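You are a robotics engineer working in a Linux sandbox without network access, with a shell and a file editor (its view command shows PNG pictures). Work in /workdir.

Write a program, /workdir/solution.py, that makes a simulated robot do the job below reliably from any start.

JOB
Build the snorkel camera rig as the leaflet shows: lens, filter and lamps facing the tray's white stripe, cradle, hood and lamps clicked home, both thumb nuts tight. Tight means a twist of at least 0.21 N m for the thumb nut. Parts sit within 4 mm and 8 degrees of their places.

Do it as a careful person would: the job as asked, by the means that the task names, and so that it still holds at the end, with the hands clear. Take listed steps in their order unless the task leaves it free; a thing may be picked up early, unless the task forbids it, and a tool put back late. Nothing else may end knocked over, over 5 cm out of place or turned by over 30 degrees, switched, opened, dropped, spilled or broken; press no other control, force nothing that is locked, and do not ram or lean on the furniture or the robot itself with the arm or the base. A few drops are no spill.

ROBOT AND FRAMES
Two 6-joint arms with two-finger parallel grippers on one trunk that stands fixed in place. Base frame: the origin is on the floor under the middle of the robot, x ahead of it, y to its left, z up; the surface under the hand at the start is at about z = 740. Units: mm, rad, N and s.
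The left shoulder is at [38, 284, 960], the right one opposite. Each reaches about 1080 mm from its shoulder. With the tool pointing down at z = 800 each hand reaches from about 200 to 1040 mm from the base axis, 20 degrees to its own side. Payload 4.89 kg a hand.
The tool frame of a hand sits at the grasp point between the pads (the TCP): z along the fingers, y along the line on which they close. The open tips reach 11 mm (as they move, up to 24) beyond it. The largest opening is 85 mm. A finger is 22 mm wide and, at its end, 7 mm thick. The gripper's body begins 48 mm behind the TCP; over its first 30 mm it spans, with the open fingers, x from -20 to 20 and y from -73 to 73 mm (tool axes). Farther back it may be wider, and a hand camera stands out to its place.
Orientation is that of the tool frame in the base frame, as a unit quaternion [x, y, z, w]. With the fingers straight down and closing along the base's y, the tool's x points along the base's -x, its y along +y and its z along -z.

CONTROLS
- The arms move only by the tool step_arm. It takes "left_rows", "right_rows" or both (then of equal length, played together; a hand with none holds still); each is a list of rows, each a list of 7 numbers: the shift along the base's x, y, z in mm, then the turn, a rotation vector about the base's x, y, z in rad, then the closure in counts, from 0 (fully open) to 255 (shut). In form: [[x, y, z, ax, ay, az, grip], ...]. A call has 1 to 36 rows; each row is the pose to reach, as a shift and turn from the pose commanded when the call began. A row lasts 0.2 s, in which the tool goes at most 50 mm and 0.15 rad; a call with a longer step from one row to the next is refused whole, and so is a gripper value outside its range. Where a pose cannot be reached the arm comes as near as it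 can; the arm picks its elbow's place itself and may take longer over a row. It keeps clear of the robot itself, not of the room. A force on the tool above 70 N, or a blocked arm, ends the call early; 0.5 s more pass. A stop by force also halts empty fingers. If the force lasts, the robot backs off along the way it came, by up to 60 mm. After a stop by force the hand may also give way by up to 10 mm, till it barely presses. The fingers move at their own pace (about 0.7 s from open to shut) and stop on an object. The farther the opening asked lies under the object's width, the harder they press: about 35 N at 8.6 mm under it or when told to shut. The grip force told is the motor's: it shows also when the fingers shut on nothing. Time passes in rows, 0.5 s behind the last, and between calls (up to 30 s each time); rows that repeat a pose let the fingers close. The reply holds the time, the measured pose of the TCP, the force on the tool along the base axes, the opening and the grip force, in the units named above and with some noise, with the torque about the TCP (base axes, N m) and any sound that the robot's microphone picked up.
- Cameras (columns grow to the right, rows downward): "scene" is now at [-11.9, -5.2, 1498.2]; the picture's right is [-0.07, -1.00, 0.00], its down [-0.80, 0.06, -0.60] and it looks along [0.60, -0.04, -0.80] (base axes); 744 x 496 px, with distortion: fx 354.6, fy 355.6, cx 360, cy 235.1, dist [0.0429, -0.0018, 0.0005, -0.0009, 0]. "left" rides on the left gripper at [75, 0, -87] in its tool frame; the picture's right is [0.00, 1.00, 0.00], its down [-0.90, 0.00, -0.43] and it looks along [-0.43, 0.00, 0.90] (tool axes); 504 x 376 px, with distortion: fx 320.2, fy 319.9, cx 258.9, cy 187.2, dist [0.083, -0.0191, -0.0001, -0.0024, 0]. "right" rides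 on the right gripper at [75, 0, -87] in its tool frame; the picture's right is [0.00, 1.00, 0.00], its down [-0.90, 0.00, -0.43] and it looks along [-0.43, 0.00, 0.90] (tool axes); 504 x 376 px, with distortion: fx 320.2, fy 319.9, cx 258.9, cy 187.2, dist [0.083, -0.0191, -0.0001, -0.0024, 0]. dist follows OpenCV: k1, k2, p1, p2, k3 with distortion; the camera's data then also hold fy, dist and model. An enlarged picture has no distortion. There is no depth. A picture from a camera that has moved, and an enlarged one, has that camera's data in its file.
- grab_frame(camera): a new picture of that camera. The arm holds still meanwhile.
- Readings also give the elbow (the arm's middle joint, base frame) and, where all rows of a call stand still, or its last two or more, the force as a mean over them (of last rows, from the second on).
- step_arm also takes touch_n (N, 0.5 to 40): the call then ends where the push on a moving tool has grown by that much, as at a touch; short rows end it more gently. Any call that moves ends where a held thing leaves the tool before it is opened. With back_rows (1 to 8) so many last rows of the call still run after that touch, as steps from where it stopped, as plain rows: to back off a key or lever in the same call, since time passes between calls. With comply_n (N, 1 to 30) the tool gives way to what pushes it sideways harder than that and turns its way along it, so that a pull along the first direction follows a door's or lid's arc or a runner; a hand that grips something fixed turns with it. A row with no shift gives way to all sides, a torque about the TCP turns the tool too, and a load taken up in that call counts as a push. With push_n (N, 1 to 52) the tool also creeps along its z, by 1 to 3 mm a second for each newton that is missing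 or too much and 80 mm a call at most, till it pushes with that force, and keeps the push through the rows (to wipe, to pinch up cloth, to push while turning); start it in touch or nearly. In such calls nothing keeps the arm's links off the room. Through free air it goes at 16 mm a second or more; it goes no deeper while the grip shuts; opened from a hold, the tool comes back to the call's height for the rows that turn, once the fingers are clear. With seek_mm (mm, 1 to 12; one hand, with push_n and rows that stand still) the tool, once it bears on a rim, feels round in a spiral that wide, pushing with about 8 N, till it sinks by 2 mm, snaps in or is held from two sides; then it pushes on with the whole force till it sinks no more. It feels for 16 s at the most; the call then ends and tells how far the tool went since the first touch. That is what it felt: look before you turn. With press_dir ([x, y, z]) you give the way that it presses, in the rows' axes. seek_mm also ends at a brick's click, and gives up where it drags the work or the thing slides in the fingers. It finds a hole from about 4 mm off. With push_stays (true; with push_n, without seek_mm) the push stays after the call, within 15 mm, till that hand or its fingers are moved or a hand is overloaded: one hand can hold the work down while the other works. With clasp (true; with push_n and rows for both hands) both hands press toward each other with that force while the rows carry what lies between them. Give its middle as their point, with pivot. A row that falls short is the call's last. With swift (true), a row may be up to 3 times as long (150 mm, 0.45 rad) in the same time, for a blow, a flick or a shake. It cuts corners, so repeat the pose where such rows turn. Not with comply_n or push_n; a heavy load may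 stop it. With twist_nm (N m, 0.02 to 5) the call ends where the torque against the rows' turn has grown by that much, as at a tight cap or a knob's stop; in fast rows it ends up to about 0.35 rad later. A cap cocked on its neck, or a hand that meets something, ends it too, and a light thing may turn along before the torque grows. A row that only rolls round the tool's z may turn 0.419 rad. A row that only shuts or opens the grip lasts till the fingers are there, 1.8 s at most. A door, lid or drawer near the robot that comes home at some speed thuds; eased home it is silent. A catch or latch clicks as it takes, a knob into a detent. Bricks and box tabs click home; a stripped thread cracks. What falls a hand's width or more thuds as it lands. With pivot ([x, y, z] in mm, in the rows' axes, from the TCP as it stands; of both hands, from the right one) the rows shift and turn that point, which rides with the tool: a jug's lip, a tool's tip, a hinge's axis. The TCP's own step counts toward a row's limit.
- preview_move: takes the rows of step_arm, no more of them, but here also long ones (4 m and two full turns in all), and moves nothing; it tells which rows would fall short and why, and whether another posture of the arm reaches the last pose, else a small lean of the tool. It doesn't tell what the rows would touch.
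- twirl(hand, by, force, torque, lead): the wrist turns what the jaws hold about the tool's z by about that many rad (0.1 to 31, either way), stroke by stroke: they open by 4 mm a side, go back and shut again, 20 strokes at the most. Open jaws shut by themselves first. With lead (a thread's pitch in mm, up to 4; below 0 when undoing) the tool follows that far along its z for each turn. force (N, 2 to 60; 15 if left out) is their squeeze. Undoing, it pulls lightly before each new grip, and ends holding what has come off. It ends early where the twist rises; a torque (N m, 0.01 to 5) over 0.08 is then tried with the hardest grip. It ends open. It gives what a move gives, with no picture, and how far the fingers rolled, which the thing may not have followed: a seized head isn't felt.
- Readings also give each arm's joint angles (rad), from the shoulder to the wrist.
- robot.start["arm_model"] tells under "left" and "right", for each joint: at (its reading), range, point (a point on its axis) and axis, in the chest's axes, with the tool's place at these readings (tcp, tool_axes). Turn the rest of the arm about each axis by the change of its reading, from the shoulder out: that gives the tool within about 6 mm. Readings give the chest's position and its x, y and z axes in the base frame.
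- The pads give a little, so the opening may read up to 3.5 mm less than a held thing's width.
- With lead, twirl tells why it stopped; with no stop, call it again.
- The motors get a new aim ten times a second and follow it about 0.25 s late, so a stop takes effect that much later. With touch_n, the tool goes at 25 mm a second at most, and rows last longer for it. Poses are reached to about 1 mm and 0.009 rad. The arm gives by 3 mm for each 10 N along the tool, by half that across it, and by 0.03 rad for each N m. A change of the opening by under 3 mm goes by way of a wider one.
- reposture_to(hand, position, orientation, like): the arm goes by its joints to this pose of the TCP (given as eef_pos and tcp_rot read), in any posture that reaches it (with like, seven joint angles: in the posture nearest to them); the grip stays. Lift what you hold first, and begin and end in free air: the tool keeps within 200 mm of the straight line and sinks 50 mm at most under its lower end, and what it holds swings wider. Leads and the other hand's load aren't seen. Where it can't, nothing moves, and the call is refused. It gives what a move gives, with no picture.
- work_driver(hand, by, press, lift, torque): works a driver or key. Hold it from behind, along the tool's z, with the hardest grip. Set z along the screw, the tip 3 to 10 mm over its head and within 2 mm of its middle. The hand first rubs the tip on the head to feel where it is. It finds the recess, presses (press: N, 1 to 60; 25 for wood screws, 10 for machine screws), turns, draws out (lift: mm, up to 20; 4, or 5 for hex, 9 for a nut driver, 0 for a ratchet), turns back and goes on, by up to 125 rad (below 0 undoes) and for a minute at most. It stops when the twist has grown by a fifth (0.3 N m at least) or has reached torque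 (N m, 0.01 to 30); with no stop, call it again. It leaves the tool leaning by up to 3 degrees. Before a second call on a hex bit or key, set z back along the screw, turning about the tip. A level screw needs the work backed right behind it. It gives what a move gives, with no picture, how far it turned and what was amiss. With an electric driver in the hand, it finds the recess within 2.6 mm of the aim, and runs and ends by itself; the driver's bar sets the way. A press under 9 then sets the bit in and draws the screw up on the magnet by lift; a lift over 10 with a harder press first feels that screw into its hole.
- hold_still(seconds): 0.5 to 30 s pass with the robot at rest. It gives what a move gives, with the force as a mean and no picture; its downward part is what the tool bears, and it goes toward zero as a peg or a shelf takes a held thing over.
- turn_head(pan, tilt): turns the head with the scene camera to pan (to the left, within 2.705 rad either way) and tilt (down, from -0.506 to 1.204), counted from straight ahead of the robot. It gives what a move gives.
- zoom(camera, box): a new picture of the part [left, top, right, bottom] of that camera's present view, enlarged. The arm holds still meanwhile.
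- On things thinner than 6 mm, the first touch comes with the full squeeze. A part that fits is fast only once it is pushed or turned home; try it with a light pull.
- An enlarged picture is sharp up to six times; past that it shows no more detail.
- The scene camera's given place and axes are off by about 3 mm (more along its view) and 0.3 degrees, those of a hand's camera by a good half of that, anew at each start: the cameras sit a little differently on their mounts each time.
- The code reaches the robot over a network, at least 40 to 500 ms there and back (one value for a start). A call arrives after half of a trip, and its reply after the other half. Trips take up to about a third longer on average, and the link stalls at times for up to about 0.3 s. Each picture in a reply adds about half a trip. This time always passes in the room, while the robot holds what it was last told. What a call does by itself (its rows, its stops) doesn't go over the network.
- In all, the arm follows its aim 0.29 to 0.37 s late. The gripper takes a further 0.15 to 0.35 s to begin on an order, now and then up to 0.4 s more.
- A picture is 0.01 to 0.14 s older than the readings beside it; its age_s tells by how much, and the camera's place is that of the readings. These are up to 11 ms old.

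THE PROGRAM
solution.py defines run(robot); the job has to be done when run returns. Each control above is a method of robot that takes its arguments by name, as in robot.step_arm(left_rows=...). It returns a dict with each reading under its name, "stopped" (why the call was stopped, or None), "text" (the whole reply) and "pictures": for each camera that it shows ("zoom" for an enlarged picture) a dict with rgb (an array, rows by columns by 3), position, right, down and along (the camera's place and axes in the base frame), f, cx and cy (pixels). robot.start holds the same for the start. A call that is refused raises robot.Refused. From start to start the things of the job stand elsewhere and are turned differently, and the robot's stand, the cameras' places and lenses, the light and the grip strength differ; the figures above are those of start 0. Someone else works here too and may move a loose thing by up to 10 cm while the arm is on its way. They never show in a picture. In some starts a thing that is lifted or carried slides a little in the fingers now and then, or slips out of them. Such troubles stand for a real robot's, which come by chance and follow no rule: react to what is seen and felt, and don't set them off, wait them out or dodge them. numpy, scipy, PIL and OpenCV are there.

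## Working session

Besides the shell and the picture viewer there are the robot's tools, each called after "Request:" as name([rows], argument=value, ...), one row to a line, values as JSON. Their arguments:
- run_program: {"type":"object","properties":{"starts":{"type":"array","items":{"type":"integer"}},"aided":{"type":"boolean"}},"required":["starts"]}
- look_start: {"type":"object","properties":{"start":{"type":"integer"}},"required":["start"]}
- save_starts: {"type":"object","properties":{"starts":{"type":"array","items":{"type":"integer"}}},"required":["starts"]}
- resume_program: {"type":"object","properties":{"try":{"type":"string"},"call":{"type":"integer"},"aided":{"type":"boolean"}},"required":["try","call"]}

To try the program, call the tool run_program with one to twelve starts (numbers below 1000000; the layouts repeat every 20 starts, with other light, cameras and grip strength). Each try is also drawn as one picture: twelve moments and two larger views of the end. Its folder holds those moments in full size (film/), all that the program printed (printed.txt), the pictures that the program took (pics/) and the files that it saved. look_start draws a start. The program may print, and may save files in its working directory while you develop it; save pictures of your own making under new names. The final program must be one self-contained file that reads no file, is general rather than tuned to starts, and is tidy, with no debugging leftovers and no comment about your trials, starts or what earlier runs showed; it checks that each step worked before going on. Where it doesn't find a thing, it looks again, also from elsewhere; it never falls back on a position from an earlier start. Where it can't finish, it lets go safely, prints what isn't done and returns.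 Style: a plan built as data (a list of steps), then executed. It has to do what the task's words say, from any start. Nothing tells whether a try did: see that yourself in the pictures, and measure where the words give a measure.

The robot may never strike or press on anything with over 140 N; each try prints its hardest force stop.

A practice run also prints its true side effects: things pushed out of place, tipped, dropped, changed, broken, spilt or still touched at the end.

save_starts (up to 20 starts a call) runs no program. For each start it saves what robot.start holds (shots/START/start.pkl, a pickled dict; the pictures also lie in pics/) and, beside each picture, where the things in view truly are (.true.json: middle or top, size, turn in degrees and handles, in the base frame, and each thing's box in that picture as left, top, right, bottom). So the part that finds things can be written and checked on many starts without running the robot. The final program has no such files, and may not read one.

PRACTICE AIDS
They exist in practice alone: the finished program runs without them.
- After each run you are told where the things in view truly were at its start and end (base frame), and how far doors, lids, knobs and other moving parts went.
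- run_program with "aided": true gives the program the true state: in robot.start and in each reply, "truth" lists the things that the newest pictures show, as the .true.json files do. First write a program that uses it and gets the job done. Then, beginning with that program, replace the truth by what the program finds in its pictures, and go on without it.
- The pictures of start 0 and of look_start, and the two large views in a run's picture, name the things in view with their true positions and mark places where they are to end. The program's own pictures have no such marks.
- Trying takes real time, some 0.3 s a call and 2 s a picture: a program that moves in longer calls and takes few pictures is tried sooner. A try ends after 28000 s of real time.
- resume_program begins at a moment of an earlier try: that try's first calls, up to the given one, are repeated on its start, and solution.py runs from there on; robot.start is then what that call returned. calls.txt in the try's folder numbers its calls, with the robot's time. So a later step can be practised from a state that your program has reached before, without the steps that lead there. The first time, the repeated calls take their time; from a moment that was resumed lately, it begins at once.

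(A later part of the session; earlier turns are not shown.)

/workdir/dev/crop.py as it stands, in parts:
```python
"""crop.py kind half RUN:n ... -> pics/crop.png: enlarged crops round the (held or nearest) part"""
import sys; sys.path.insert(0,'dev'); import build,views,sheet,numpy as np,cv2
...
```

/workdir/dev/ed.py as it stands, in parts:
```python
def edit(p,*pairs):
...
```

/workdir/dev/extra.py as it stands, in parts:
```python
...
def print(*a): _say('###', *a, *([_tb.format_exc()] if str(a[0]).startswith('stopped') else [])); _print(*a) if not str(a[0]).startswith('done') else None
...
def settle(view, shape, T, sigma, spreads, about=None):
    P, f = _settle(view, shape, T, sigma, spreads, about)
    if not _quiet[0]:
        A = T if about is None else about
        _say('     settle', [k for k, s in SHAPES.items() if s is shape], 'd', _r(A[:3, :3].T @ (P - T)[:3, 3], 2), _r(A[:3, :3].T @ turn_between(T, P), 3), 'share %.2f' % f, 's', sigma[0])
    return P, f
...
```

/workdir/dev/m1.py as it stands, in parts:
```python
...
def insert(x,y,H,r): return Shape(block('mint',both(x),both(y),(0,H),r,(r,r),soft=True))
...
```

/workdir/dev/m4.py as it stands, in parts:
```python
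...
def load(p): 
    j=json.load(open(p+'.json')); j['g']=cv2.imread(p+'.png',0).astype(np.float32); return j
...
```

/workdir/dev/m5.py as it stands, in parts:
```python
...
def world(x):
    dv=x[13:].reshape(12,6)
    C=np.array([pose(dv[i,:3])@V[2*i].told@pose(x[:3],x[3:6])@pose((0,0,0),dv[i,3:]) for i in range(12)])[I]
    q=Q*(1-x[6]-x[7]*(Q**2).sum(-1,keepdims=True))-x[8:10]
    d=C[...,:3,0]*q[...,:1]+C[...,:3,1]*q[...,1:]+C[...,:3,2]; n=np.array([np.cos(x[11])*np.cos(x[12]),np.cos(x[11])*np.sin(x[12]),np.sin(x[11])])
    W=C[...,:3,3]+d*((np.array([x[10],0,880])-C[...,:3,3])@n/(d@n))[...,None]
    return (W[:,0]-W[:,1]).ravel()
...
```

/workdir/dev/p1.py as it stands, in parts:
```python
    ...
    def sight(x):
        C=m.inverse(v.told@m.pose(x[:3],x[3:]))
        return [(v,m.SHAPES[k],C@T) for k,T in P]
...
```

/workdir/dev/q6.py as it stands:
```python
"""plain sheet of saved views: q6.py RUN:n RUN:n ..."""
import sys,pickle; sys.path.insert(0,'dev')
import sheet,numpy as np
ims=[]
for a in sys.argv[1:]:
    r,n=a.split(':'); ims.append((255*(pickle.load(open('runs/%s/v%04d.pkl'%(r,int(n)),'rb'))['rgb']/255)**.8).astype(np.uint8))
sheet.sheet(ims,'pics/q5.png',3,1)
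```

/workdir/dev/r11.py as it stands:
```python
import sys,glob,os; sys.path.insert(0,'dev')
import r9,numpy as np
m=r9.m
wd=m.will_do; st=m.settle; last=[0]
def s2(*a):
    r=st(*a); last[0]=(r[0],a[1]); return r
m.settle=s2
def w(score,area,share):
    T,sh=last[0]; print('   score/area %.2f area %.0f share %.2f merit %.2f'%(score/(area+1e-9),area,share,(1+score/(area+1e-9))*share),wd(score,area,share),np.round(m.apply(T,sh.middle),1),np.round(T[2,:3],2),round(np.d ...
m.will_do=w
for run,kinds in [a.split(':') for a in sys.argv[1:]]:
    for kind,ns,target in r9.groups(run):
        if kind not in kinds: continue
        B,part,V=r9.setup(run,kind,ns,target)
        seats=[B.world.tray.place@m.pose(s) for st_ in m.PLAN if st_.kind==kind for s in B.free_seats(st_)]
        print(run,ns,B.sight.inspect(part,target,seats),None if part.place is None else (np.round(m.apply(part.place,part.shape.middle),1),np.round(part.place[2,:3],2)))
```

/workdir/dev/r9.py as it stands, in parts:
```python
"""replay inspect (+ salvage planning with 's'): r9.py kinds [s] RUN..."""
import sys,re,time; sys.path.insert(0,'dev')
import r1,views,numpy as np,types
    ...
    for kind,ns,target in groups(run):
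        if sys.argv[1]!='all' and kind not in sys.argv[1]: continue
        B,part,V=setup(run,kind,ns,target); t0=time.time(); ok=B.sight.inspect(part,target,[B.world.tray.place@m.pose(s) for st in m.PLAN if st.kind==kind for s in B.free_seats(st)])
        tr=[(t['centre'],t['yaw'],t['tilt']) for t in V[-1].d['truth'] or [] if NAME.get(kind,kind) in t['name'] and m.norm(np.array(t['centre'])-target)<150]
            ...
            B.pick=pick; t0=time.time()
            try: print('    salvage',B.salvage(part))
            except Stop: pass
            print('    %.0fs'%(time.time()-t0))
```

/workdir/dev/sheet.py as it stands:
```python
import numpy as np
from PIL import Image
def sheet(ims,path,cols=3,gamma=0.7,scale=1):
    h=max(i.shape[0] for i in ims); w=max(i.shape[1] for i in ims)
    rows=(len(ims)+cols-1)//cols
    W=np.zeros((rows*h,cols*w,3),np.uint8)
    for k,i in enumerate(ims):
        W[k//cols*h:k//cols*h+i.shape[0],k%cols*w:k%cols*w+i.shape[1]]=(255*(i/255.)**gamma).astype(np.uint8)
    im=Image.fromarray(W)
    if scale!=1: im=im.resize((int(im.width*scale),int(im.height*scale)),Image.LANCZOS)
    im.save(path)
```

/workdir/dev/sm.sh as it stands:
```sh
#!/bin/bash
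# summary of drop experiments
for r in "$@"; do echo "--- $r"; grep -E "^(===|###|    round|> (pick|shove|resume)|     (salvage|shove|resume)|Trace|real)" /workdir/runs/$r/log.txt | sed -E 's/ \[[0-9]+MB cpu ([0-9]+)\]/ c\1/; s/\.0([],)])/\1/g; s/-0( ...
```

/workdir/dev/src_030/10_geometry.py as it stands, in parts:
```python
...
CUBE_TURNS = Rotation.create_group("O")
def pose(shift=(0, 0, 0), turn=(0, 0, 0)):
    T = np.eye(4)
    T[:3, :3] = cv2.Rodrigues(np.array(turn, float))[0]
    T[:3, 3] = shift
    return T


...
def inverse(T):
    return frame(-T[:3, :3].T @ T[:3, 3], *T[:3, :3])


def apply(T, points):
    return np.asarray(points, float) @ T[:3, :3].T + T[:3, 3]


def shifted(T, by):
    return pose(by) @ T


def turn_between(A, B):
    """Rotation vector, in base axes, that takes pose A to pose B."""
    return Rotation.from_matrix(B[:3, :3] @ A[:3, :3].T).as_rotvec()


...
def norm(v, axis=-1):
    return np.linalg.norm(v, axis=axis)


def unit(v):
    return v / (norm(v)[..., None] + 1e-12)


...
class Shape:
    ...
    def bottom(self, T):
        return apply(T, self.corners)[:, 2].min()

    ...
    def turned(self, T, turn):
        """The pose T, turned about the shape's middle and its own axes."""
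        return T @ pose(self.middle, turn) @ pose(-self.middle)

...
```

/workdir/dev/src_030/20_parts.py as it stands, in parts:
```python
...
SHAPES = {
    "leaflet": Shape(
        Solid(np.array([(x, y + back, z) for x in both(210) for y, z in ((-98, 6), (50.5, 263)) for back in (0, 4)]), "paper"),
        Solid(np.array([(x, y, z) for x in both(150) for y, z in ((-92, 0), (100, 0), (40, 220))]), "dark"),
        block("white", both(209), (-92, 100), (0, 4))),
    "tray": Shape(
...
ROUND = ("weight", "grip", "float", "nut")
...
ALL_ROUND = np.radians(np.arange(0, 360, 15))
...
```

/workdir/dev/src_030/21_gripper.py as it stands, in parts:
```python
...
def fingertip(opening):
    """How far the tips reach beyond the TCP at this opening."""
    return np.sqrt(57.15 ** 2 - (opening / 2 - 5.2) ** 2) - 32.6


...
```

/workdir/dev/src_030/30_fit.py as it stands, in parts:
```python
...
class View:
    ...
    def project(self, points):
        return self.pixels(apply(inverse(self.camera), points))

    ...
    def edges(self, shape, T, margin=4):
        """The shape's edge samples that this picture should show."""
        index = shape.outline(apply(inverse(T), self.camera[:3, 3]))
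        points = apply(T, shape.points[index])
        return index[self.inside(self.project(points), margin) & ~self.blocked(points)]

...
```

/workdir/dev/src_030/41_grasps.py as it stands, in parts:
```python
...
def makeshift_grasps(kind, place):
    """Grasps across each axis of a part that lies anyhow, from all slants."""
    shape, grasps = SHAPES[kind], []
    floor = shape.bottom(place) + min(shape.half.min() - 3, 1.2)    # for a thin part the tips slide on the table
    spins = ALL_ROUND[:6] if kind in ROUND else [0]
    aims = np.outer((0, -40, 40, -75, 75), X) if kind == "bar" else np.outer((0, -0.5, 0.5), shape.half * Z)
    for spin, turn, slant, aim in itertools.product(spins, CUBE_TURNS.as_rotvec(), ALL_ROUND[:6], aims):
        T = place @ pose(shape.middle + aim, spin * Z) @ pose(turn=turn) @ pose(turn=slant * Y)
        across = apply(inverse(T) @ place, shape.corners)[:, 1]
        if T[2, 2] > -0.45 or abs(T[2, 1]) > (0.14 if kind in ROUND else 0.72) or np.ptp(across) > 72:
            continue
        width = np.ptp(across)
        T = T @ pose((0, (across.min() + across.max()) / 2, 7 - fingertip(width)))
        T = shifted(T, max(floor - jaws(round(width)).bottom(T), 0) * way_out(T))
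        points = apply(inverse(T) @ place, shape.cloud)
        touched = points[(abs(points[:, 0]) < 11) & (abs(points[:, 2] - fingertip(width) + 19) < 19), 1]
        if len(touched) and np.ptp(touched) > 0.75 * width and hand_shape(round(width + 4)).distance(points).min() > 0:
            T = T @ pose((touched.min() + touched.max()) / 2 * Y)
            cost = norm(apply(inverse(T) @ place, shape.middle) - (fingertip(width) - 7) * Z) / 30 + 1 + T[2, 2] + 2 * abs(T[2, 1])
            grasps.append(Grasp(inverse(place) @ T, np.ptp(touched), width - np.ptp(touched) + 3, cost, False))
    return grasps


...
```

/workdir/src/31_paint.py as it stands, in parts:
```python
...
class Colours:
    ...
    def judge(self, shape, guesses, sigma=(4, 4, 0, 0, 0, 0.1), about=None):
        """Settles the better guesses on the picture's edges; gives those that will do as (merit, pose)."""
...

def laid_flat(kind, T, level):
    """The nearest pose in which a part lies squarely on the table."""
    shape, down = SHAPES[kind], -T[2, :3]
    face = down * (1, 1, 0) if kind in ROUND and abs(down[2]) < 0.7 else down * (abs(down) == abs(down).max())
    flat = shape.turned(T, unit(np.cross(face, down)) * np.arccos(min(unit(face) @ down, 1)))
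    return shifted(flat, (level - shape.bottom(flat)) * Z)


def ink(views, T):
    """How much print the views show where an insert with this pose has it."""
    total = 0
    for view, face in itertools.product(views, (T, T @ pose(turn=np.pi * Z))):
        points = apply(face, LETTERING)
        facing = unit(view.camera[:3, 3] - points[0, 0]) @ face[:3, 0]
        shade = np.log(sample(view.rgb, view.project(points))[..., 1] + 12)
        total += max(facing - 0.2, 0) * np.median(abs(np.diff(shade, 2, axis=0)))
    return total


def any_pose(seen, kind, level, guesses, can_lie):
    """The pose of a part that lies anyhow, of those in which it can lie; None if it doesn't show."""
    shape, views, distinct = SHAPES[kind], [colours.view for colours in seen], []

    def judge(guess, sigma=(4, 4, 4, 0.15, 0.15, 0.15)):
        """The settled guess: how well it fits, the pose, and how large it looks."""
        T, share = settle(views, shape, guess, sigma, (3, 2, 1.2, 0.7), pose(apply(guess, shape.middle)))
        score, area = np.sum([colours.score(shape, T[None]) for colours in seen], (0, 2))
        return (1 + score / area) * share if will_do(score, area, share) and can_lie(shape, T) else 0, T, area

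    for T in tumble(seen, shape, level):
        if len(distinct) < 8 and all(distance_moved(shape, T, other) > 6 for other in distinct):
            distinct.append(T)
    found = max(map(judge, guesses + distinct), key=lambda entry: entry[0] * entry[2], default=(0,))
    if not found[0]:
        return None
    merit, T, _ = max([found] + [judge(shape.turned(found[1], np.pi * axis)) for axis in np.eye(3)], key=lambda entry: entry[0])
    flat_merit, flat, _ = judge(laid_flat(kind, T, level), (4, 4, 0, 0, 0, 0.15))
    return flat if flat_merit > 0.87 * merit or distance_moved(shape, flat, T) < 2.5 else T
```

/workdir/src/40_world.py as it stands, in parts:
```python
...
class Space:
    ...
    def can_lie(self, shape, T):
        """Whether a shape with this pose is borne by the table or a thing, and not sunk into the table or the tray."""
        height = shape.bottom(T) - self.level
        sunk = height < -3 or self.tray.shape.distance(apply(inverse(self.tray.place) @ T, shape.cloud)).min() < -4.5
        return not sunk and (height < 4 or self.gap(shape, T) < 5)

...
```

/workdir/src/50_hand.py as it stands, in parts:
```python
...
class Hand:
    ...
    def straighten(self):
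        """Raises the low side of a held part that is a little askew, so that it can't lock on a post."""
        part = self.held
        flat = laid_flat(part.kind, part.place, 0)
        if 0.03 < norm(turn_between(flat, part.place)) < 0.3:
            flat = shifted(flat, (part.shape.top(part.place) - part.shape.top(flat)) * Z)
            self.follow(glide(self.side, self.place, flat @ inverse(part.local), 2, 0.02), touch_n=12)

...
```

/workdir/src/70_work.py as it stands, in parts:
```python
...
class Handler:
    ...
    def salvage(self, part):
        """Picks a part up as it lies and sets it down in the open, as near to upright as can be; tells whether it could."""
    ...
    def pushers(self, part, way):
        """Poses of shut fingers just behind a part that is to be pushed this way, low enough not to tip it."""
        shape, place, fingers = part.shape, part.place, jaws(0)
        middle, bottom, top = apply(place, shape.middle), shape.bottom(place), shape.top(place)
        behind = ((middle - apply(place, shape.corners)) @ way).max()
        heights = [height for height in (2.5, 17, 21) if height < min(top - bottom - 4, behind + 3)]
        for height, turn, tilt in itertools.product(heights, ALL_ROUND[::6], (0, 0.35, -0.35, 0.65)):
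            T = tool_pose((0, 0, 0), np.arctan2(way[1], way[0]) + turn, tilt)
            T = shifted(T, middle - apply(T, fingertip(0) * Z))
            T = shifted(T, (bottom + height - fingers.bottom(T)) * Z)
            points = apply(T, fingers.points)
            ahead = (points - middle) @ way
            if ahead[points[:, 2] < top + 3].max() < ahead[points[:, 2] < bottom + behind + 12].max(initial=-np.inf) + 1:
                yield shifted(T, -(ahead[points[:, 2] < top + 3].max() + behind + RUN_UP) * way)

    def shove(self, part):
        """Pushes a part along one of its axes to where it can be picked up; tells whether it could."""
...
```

```bash
cd /workdir; dev/sm.sh 032_start4 | cut -c1-170 | grep -v "> resume\|is no longer" | head -40; dev/sm.sh 032_start4 | cut -c1-170 | grep -v "> resume\|is no longer" | tail -18; dev/sm.sh 032_start17 | cut -c1-170 | grep -v "> resume\|is no longer" | head -30
```

```text
--- 032_start4
> pick cradle c40 left tilt 0 effort 1.6 w 39.6
=== drop cradle 25 [1.5,-0.8,110]
    round [718,60,766] True [718.2,59.9,765.5] up [0,0,1] x [0,-1,0] UPSET [([719,60,766],-90,0)]
> pick cradle c58 left tilt 0 effort 1.1 w 39.6
     resume True
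=== done cradle
> pick camera c61 left tilt -39 effort 5.6 w 58.4
=== drop camera 0 [-6.9,0.3,83.8]
    round [718,67,786] True [718.6,66,786.1] up [0,-0.01,1] x [0.01,-1,0] UPSET [([719,60,822],-90,0),([719,66,785],-90,0)]
> pick camera c77 left tilt 0 effort 1.1 w 58.4
     resume True
=== done camera
> pick insert c79 left tilt 0 effort 3.0 w 31.2
=== drop insert 0 [31.7,0.2,99.6]
    round [718,28,785] True [721.3,27.9,787.9] up [0,-0.83,0.56] x [0.01,-1,0] UPSET [([722,28,787],-90,55)]
     resume False
     salvage False
     resume False
     salvage False
> shove insert c97
     shove False
     resume False
     salvage False
> shove insert c99
     shove False
Traceback (most recent call last):
=== FAILED insert Stuck('found no way to mount the insert')
> pick hood c107 left tilt 0 effort 1.5 w 47.4
=== drop hood 4 [-1.7,0.4,113.6]
    round [715,60,795] True [721.6,71,812] up [0.32,-0.19,0.93] x [0.06,-0.95,0.32] UPSET [([722,71,811],-87,20)]
     resume False
> pick hood c134 left tilt 4 effort 1.7 w 54.6
     salvage True
    round [590,90,771] True [590.7,90.4,771.4] up [0,0,1] x [-1,0,0] home [([591,91,771],180,0)]
> pick hood c150 left tilt -0 effort 1.5 w 47.4
### hood: the hood does not go onto its seat
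    round [470,-89,771] True [468.7,-89.1,771.4] up [0,0,1] x [-0.71,0.71,0] home [([469,-90,771],135,0)]
> pick hood c182 right tilt 0 effort 1.6 w 47.4
### hood: the hood does not go onto its seat
Traceback (most recent call last):
=== FAILED hood Stuck('found no way to mount the hood')
> pick filter c313 left tilt 0 effort 1.6 w 3.0
=== drop filter 0 [-6.5,-25.9,102.1]
    round [692,66,799] True [713.2,-24,756] up [0.02,1,0] x [-0.99,0.17,0.02] UPSET [([713,-24,756],170,90)]
    round [713,-24,756] True [713.4,-23,755.4] up [-0.01,1,0] x [-0.99,0.17,-0.01] UPSET [([713,-24,756],170,90)]
     resume False
     salvage False
     resume False
     salvage False
> shove filter c343
     shove False
     resume False
     salvage False
> shove filter c345
     shove False
Traceback (most recent call last):
=== FAILED filter Stuck('found no way to mount the filter')
--- 032_start17
> pick cradle c39 left tilt 0 effort 1.6 w 39.6
=== drop cradle 45 [0.8,-1.2,129.8]
    round [623,79,766] True [624.8,79.2,765.3] up [0,-0.01,1] x [0.13,0.99,0] UPSET [([625,79,766],82,0)]
> pick cradle c58 left tilt 0 effort 1.0 w 39.6
     resume True
=== done cradle
> pick camera c61 right tilt 0 effort 2.6 w 58.4
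=== done camera
> pick insert c64 left tilt 0 effort 2.8 w 31.2
=== done insert
> pick hood c69 left tilt 0 effort 1.5 w 47.4
=== drop hood 0 [-1.2,0.8,95.8]
    round [626,78,795] True [619.4,79.1,802.4] up [0.01,-0.27,0.96] x [0.13,0.99,0.01] UPSET [([620,79,803],82,16)]
     resume False
> pick hood c97 right tilt -0 effort 1.7 w 54.6
     salvage True
    round [470,120,771] True [467.7,120,771] up [0,0,1] x [0.7,0.71,0] home [([469,120,771],45,0)]
> pick hood c112 right tilt 0 effort 1.4 w 47.4
=== done hood
> pick filter c115 left tilt 0 effort 2.3 w 3.0
=== drop filter 45 [38.5,-39.6,100]
    round [675,96,769] False [([701,106,742],78,90)]
    round [346,-31,755] False [([701,106,742],78,90)]
    round [400,-624,755] False [([701,106,742],78,90)]
    round [582,-567,755] False [([701,106,742],78,90)]
    round [799,-567,755] False [([701,106,742],78,90)]
    round [841,-158,755] False [([701,106,742],78,90)]
    round [1015,-566,755] False [([701,106,742],78,90)]
    round [418,691,755] False [([701,106,742],78,90)]
```

```bash
cd /workdir; export OMP_NUM_THREADS=1 OPENBLAS_NUM_THREADS=1; a=$(grep -A12 "> inspect insert" runs/032_start4/log.txt | grep "look inspect" | head -3 | awk '{print "032_start4:"$1}'); b=$(grep -A12 "> inspect filter" runs/032_start4/log.txt | grep "look inspect" | tail -3 | awk '{print "032_start4:"$1}'); c=$(grep -A12 "> inspect filter" runs/032_start17/log.txt | grep "look inspect" | head -3 | awk '{print "032_start17:"$1}'); echo $a $b $c; python dev/q6.py $a $b $c
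```

```text
032_start4:135 032_start4:137 032_start4:139 032_start4:591 032_start4:593 032_start4:596 032_start17:226 032_start17:228 032_start17:230
```

View /workdir/pics/q5.png

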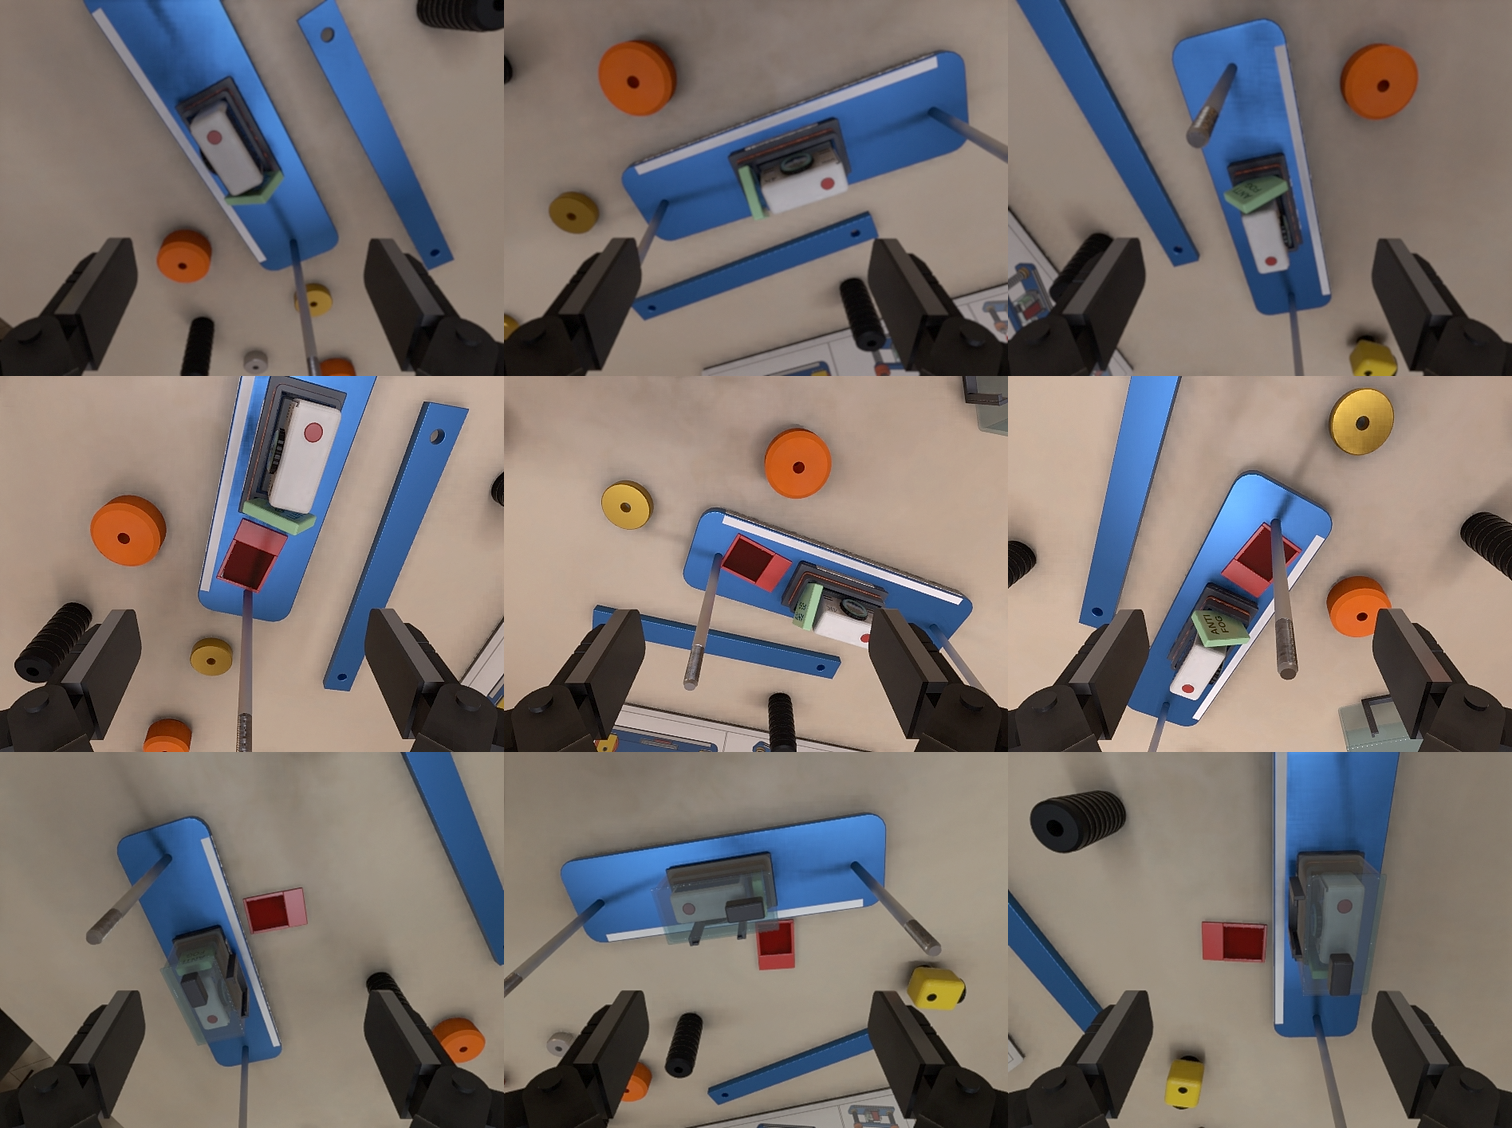

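```bash
cd /workdir; export OMP_NUM_THREADS=1 OPENBLAS_NUM_THREADS=1; sed -i 's/^        if kind not in kinds: continue/        if kind not in kinds or ("ONLY" in os.environ and str(ns[0]) not in os.environ["ONLY"].split()): continue/' dev/r11.py; ONLY=226 python dev/r11.py 032_start17:filter; sed -n 92,150p src/30_fit.py; sed -n 67,91p src/30_fit.py
```

```text
   score/area 0.04 area 14978 share 0.28 merit 0.29 False [670.3  94.5 766.1] [0.15 0.06 0.99] 75
   score/area -2.00 area 1798 share 0.42 merit -0.42 False [639.1  75.6 784.4] [0.2  0.03 0.98] 94
   score/area 1.92 area 90103 share 0.71 merit 2.06 True [700.3 106.5 738.9] [ 0.   -1.    0.04] -102
   score/area 1.86 area 90653 share 0.36 merit 1.04 False [701.8 106.4 738.1] [-0.01 -1.   -0.08] 77
   score/area 1.87 area 90758 share 0.38 merit 1.09 False [701.5 106.5 738.3] [ 0.02  1.   -0.08] -103
   score/area 1.91 area 90048 share 0.71 merit 2.06 True [700.3 106.5 738.9] [-0.01  1.    0.04] 78
   score/area 1.87 area 90712 share 0.36 merit 1.04 False [701.8 106.4 738.2] [-0.01 -1.   -0.08] 77
   score/area 1.86 area 90710 share 0.36 merit 1.04 False [701.8 106.4 738.1] [ 0.01  1.   -0.07] -103
   score/area 1.92 area 90331 share 0.71 merit 2.07 True [700.3 106.4 739.3] [0.01 1.   0.03] 78
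   score/area 1.91 area 90037 share 0.71 merit 2.06 True [700.3 106.6 738.8] [ 0.01 -1.    0.04] -102
032_start17 [226, 228, 230] False (array([674.8,  95.8, 769.2]), array([0., 0., 1.]))
class Match:
    """The picture's edges near those of a shape: for each sample, the peaks across its line."""

    def __init__(self, view, shape, seen_as, reach):
        self.view, self.shape = view, shape
        self.index = view.edges(shape, view.camera @ seen_as)
        self.uv, self.normals, self.weight, self.scale = view.edge_lines(shape, seen_as, self.index)
        self.peaks = self.strength = np.zeros((0, 1))
        if len(self.index):
            span = int(np.clip(reach / np.median(self.scale), 2, 40)) + 1
            steps = np.arange(-span, span + 1.0)
            slope, contrast = view.edge_strength(self.uv[:, None] + steps[:, None] * self.normals[:, None], self.normals[:, None], 1.0)
            before, at, after, contrast = slope[:, :-2], slope[:, 1:-1], slope[:, 2:], contrast[:, 1:-1]
            is_peak = (at > before) & (at >= after)
            between = (before - after) / np.minimum(2 * (before - 2 * at + after), -1e-6)
            self.peaks = (steps[1:-1] + between * is_peak) * self.scale[:, None]
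            self.strength = is_peak * contrast ** 2 / (contrast ** 2 + 0.04 ** 2)

    def offsets(self, seen_as):
        uv = self.view.pixels(apply(seen_as, self.shape.points[self.index]))
        return ((uv - self.uv) * self.normals).sum(1) * self.scale

    def pull(self, offsets, spread):
        """For each sample: how far off its edge lies (mm), and how sure that is (0 to 1)."""
        gaps = self.peaks - offsets[:, None]
        odds = self.strength * np.exp(-0.5 * (gaps / np.maximum(spread, 0.6 * self.scale[:, None])) ** 2)
        total = odds.sum(1)
        return (odds * gaps).sum(1) / (total + 1e-9), total / (total + 0.15)


def fit(sightings, sigma, spreads=(1.6, 0.9, 0.5, 0.3), start=None):
    """Finds the parameters x (prior: zero, with these sigmas) that best lay shapes on the pictures' edges.

    sightings(x) lists (view, shape, pose in the camera's frame). Returns x and the share of the edges found,
    in which those count extra that tell of the least certain parameter.
    """
    sigma = np.asarray(sigma, float)
    x = np.zeros(len(sigma)) if start is None else np.array(start, float)
    found = 0.0
    for spread in spreads:
        matches = [Match(*seen, 2.5 * spread + 0.5) for seen in sightings(x)]
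        weight = np.concatenate([m.weight for m in matches])
        if weight.sum() < 10:
            return x, 0.0

        def offsets(x):
            return [m.offsets(seen[2]) for m, seen in zip(matches, sightings(x))]

        here = np.concatenate(offsets(x))
        slopes = np.array([(np.concatenate(offsets(x + 1e-4 * d)) - here) / 1e-4 for d in np.eye(len(x))]).T
        for _ in range(5):
            gap, sure = np.concatenate([m.pull(o, spread) for m, o in zip(matches, offsets(x))], 1)
            weighted = slopes.T * weight * sure / (0.5 + spread) ** 2
            x = x + np.linalg.solve(weighted @ slopes + np.diag(sigma ** -2), weighted @ gap - x / sigma ** 2)
        overall, telling = weight @ sure / weight.sum(), slopes.T ** 2 * weight
        found = np.sqrt(overall * ((telling @ sure + overall / sigma ** 2) / (telling.sum(1) + sigma ** -2)).min())
    return x, found


    def edge_strength(self, uv, normals, blur):
        """How sharply the colour changes across (and not along) a line at these pixels: as such, and for its brightness."""
        if blur not in self._slopes:
            smooth = cv2.GaussianBlur(self.rgb, (0, 0), blur)
            self._slopes[blur] = [smooth] + [cv2.Sobel(smooth, -1, *order) * blur / 8 for order in ((1, 0), (0, 1))]
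        colour, du, dv = (sample(image, uv) for image in self._slopes[blur])
        nu, nv = normals[..., :1], normals[..., 1:]
        across, along = du * nu + dv * nv, du * nv - dv * nu
        return norm(across), np.maximum(norm(across / (colour + 25)) - norm(along / (colour + 25)), 0)

    def edges(self, shape, T, margin=4):
        """The shape's edge samples that this picture should show."""
        index = shape.outline(apply(inverse(T), self.camera[:3, 3]))
        points = apply(T, shape.points[index])
        return index[self.inside(self.project(points), margin) & ~self.blocked(points)]

    def edge_lines(self, shape, seen_as, index):
        """Pixels, their normals and their lengths in mm, of edge samples of a shape posed in the camera's frame."""
        local = apply(seen_as, shape.points[index])
        uv = self.pixels(local)
        along = self.pixels(local + 0.1 * shape.tangents[index] @ seen_as[:3, :3].T) - uv
        scale = local[:, 2] / self.f
        return uv, unit(along[:, ::-1] * (1, -1)), shape.lengths[index] * norm(along) * scale / 0.1, scale
```

```bash
cd /workdir; export OMP_NUM_THREADS=1 OPENBLAS_NUM_THREADS=1; cat > /tmp/t3.py <<'EOF'
import sys; sys.path.insert(0,'dev')
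import r9,views,data,sheet,numpy as np,cv2
m=r9.m; s=m.SHAPES['filter']; ims=[]
V=[views.load(m,'runs/032_start17/v%04d.pkl'%n) for n in (226,228,230)]
print(V[0].d['level'],[t for t in V[0].d['truth'] if 'filter' in t['name']])
T=m.pose((700.6,106.3,V[0].d['level']+1.55),np.radians(78)*m.Z)@m.pose(turn=np.pi/2*m.X)@m.pose(-s.middle)
ab=m.pose(m.apply(T,s.middle))
for sg in [(4,4,0,0,0,.15),(4,4,4,0,0,.15)]:
    P,f=m.settle(V,s,T,sg,(3,2,1.2,.7),ab); print(np.round(m.apply(P,s.middle),1),f)
P,f=m.settle(V,s,T,(4,4,0,0,0,.15),(3,2,1.2,.7),ab)
for v in V:
    print(np.round(m.apply(m.settle([v],s,P,(4,4,0,0,0,.15),(3,2,1.2,.7),ab)[0],s.middle),1),m.settle([v],s,P,(4,4,0,0,0,.15),(3,2,1.2,.7),ab)[1])
for draw in (0,1):
  for v in V:
    uv=v.project(m.apply(P,s.middle)); h=70; k=400/(2*h)
    M=np.array([[1/k,0,uv[0]-h],[0,1/k,uv[1]-h]])
    im=cv2.warpAffine(v.rgb.astype(np.uint8),M,(400,400),flags=cv2.INTER_CUBIC|cv2.WARP_INVERSE_MAP)
    if draw:
        for p in (v.project(m.apply(P,s.points[v.edges(s,P)]))-uv+h)*k: cv2.circle(im,tuple(int(round(x)) for x in p),1,(0,255,0),-1)
    ims.append(im)
sheet.sheet(ims,'pics/crop.png',3,1)
EOF
python /tmp/t3.py
```

```text
740.0926740854725 [{'name': 'dive filter', 'centre': [701.0, 106.0, 742.0], 'size': [39.0, 3.0, 58.0], 'yaw': 78.0, 'tilt': 90, 'foot_top_z': [740.0, 743.0]}]
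[699.9 106.5 741.6] 0.6701004020257625
[700.2 106.3 739.6] 0.7000044634233085
[700.7 108.  741.6] 0.6946291453735836
[698.7 106.6 741.6] 0.6730283202489054
[700.  105.4 741.6] 0.7266440368594062
```

View /workdir/pics/crop.png

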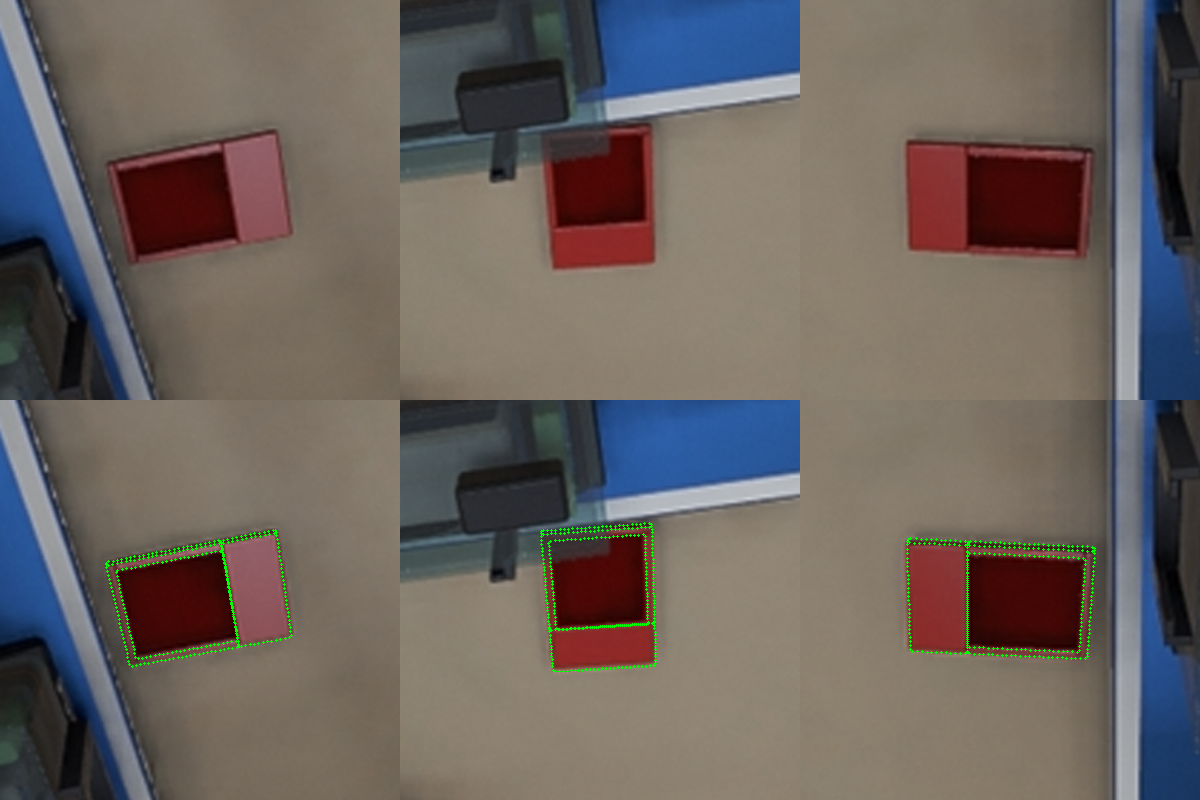

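```bash
cd /workdir; export OMP_NUM_THREADS=1 OPENBLAS_NUM_THREADS=1; python - <<'EOF'
import sys; sys.path.insert(0,'dev')
from ed import edit
edit('src/40_world.py',("sunk = height < -3 or","sunk = height < -7 or"))
edit('src/31_paint.py',
(("def laid_flat(","def ink("),
'''def squared(kind, T):
    """A part's pose, turned about its middle so that it would lie squarely on a level surface."""
    down = -T[2, :3]
    face = down * (1, 1, 0) if kind in ROUND and abs(down[2]) < 0.7 else down * (abs(down) == abs(down).max())
    return SHAPES[kind].turned(T, unit(np.cross(face, down)) * np.arccos(min(unit(face) @ down, 1)))


'''),
('''    flat_merit, flat, _ = judge(laid_flat(kind, T, level), (4, 4, 0, 0, 0, 0.15))
''','''    T, flat = shifted(T, max(level - shape.bottom(T), 0) * Z), squared(kind, T)
    flat_merit, flat, _ = judge(shifted(flat, (level - shape.bottom(flat)) * Z), (4, 4, 0, 0, 0, 0.15))
'''))
edit('src/50_hand.py',("laid_flat(part.kind, part.place, 0)","squared(part.kind, part.place)"))
edit('src/41_grasps.py',
('''    """Grasps across each axis of a part that lies anyhow, from all slants."""
    shape, grasps = SHAPES[kind], []
''','''    """Grasps across each axis of a part that lies anyhow, from all slants; if it is askew, also level ones across its corners."""
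    shape, grasps, level = SHAPES[kind], [], squared(kind, place)
    frames = [place, level] if norm(turn_between(place, level)) > 0.25 else [place]
'''),
('''    for spin, turn, slant, aim in itertools.product(spins, CUBE_TURNS.as_rotvec(), ALL_ROUND[:6], aims):
        T = place @ pose(''','''    for axes, spin, turn, slant, aim in itertools.product(frames, spins, CUBE_TURNS.as_rotvec(), ALL_ROUND[:6], aims):
        T = axes @ pose('''),
('''            cost = norm(apply(inverse(T) @ place, shape.middle) - (fingertip(width) - 7) * Z) / 30 + 1 + T[2, 2] + 2 * abs(T[2, 1])
''','''            lever = norm(apply(inverse(T) @ place, shape.middle) - (fingertip(width) - 7) * Z)
            cost = lever / 30 + 1 + T[2, 2] + 2 * abs(T[2, 1]) + 2 * (axes is level)
'''))
edit('src/70_work.py',("if height < min(top - bottom - 4, behind + 3)]\n","if height < min(top - bottom - 4, behind + 3)] or [1.0]\n"))
edit('dev/r9.py',("        if sys.argv[1]!='all' and kind not in sys.argv[1]: continue\n","        if sys.argv[1]!='all' and kind not in sys.argv[1] or ('ONLY' in os.environ and str(ns[0]) not in os.environ['ONLY'].split()): continue\n"),("import sys,re,time;","import sys,re,time,os;"),
("            try: print('    salvage',B.salvage(part))\n","""            def mw(h): raise Stop
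            B.sight.make_way=mw
            try:
                for c in (1,0):
                    B.world.caution=c; print('    salvage',c,B.salvage(part))
                try: print('    shove',B.shove(part))
                except Stop as e:
                    L=e.__traceback__.tb_next.tb_frame.f_locals; print('    shove',L['hand'].side,L['effort'],np.round(L['start'][:3,3]),np.round(L['start'][2,:3],2),L['distance'],np.round(L['way'],2))
"""))
EOF
grep -n laid_flat src/* dev/*.py; ONLY="135 591" python dev/r9.py insert,filter s 032_start4;  ONLY=226 python dev/r9.py filter s 032_start17
```

```text
032_start4 135 insert True [721.3  27.9 787.9] [-0.   -0.83  0.56] UPSET [([722.0, 28.0, 787.0], -90.0, 55)] 13s
    salvage 1 False
    salvage 0 False
    shove False
    10s
032_start4 591 filter True [713.4 -23.  755.4] [-0.01  1.    0.  ] UPSET [([713.0, -24.0, 756.0], 170.0, 90)] 11s
    salvage 1 False
    salvage 0 False
    shove False
    8s
032_start17 226 filter True [700.  106.5 741.6] [-0.  1. -0.] UPSET [([701.0, 106.0, 742.0], 78.0, 90)] 14s
    pick left effort 2.2 w 39.0 play 3.0 tool up [ 0.5  -0.   -0.87] in part [ 0. 20. 51.] [ 0.  -0.9 -0.5] -> group 0 effort 0.6 [0. 0. 1.] tool up [-0.87  0.   -0.5 ]
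    4s
```

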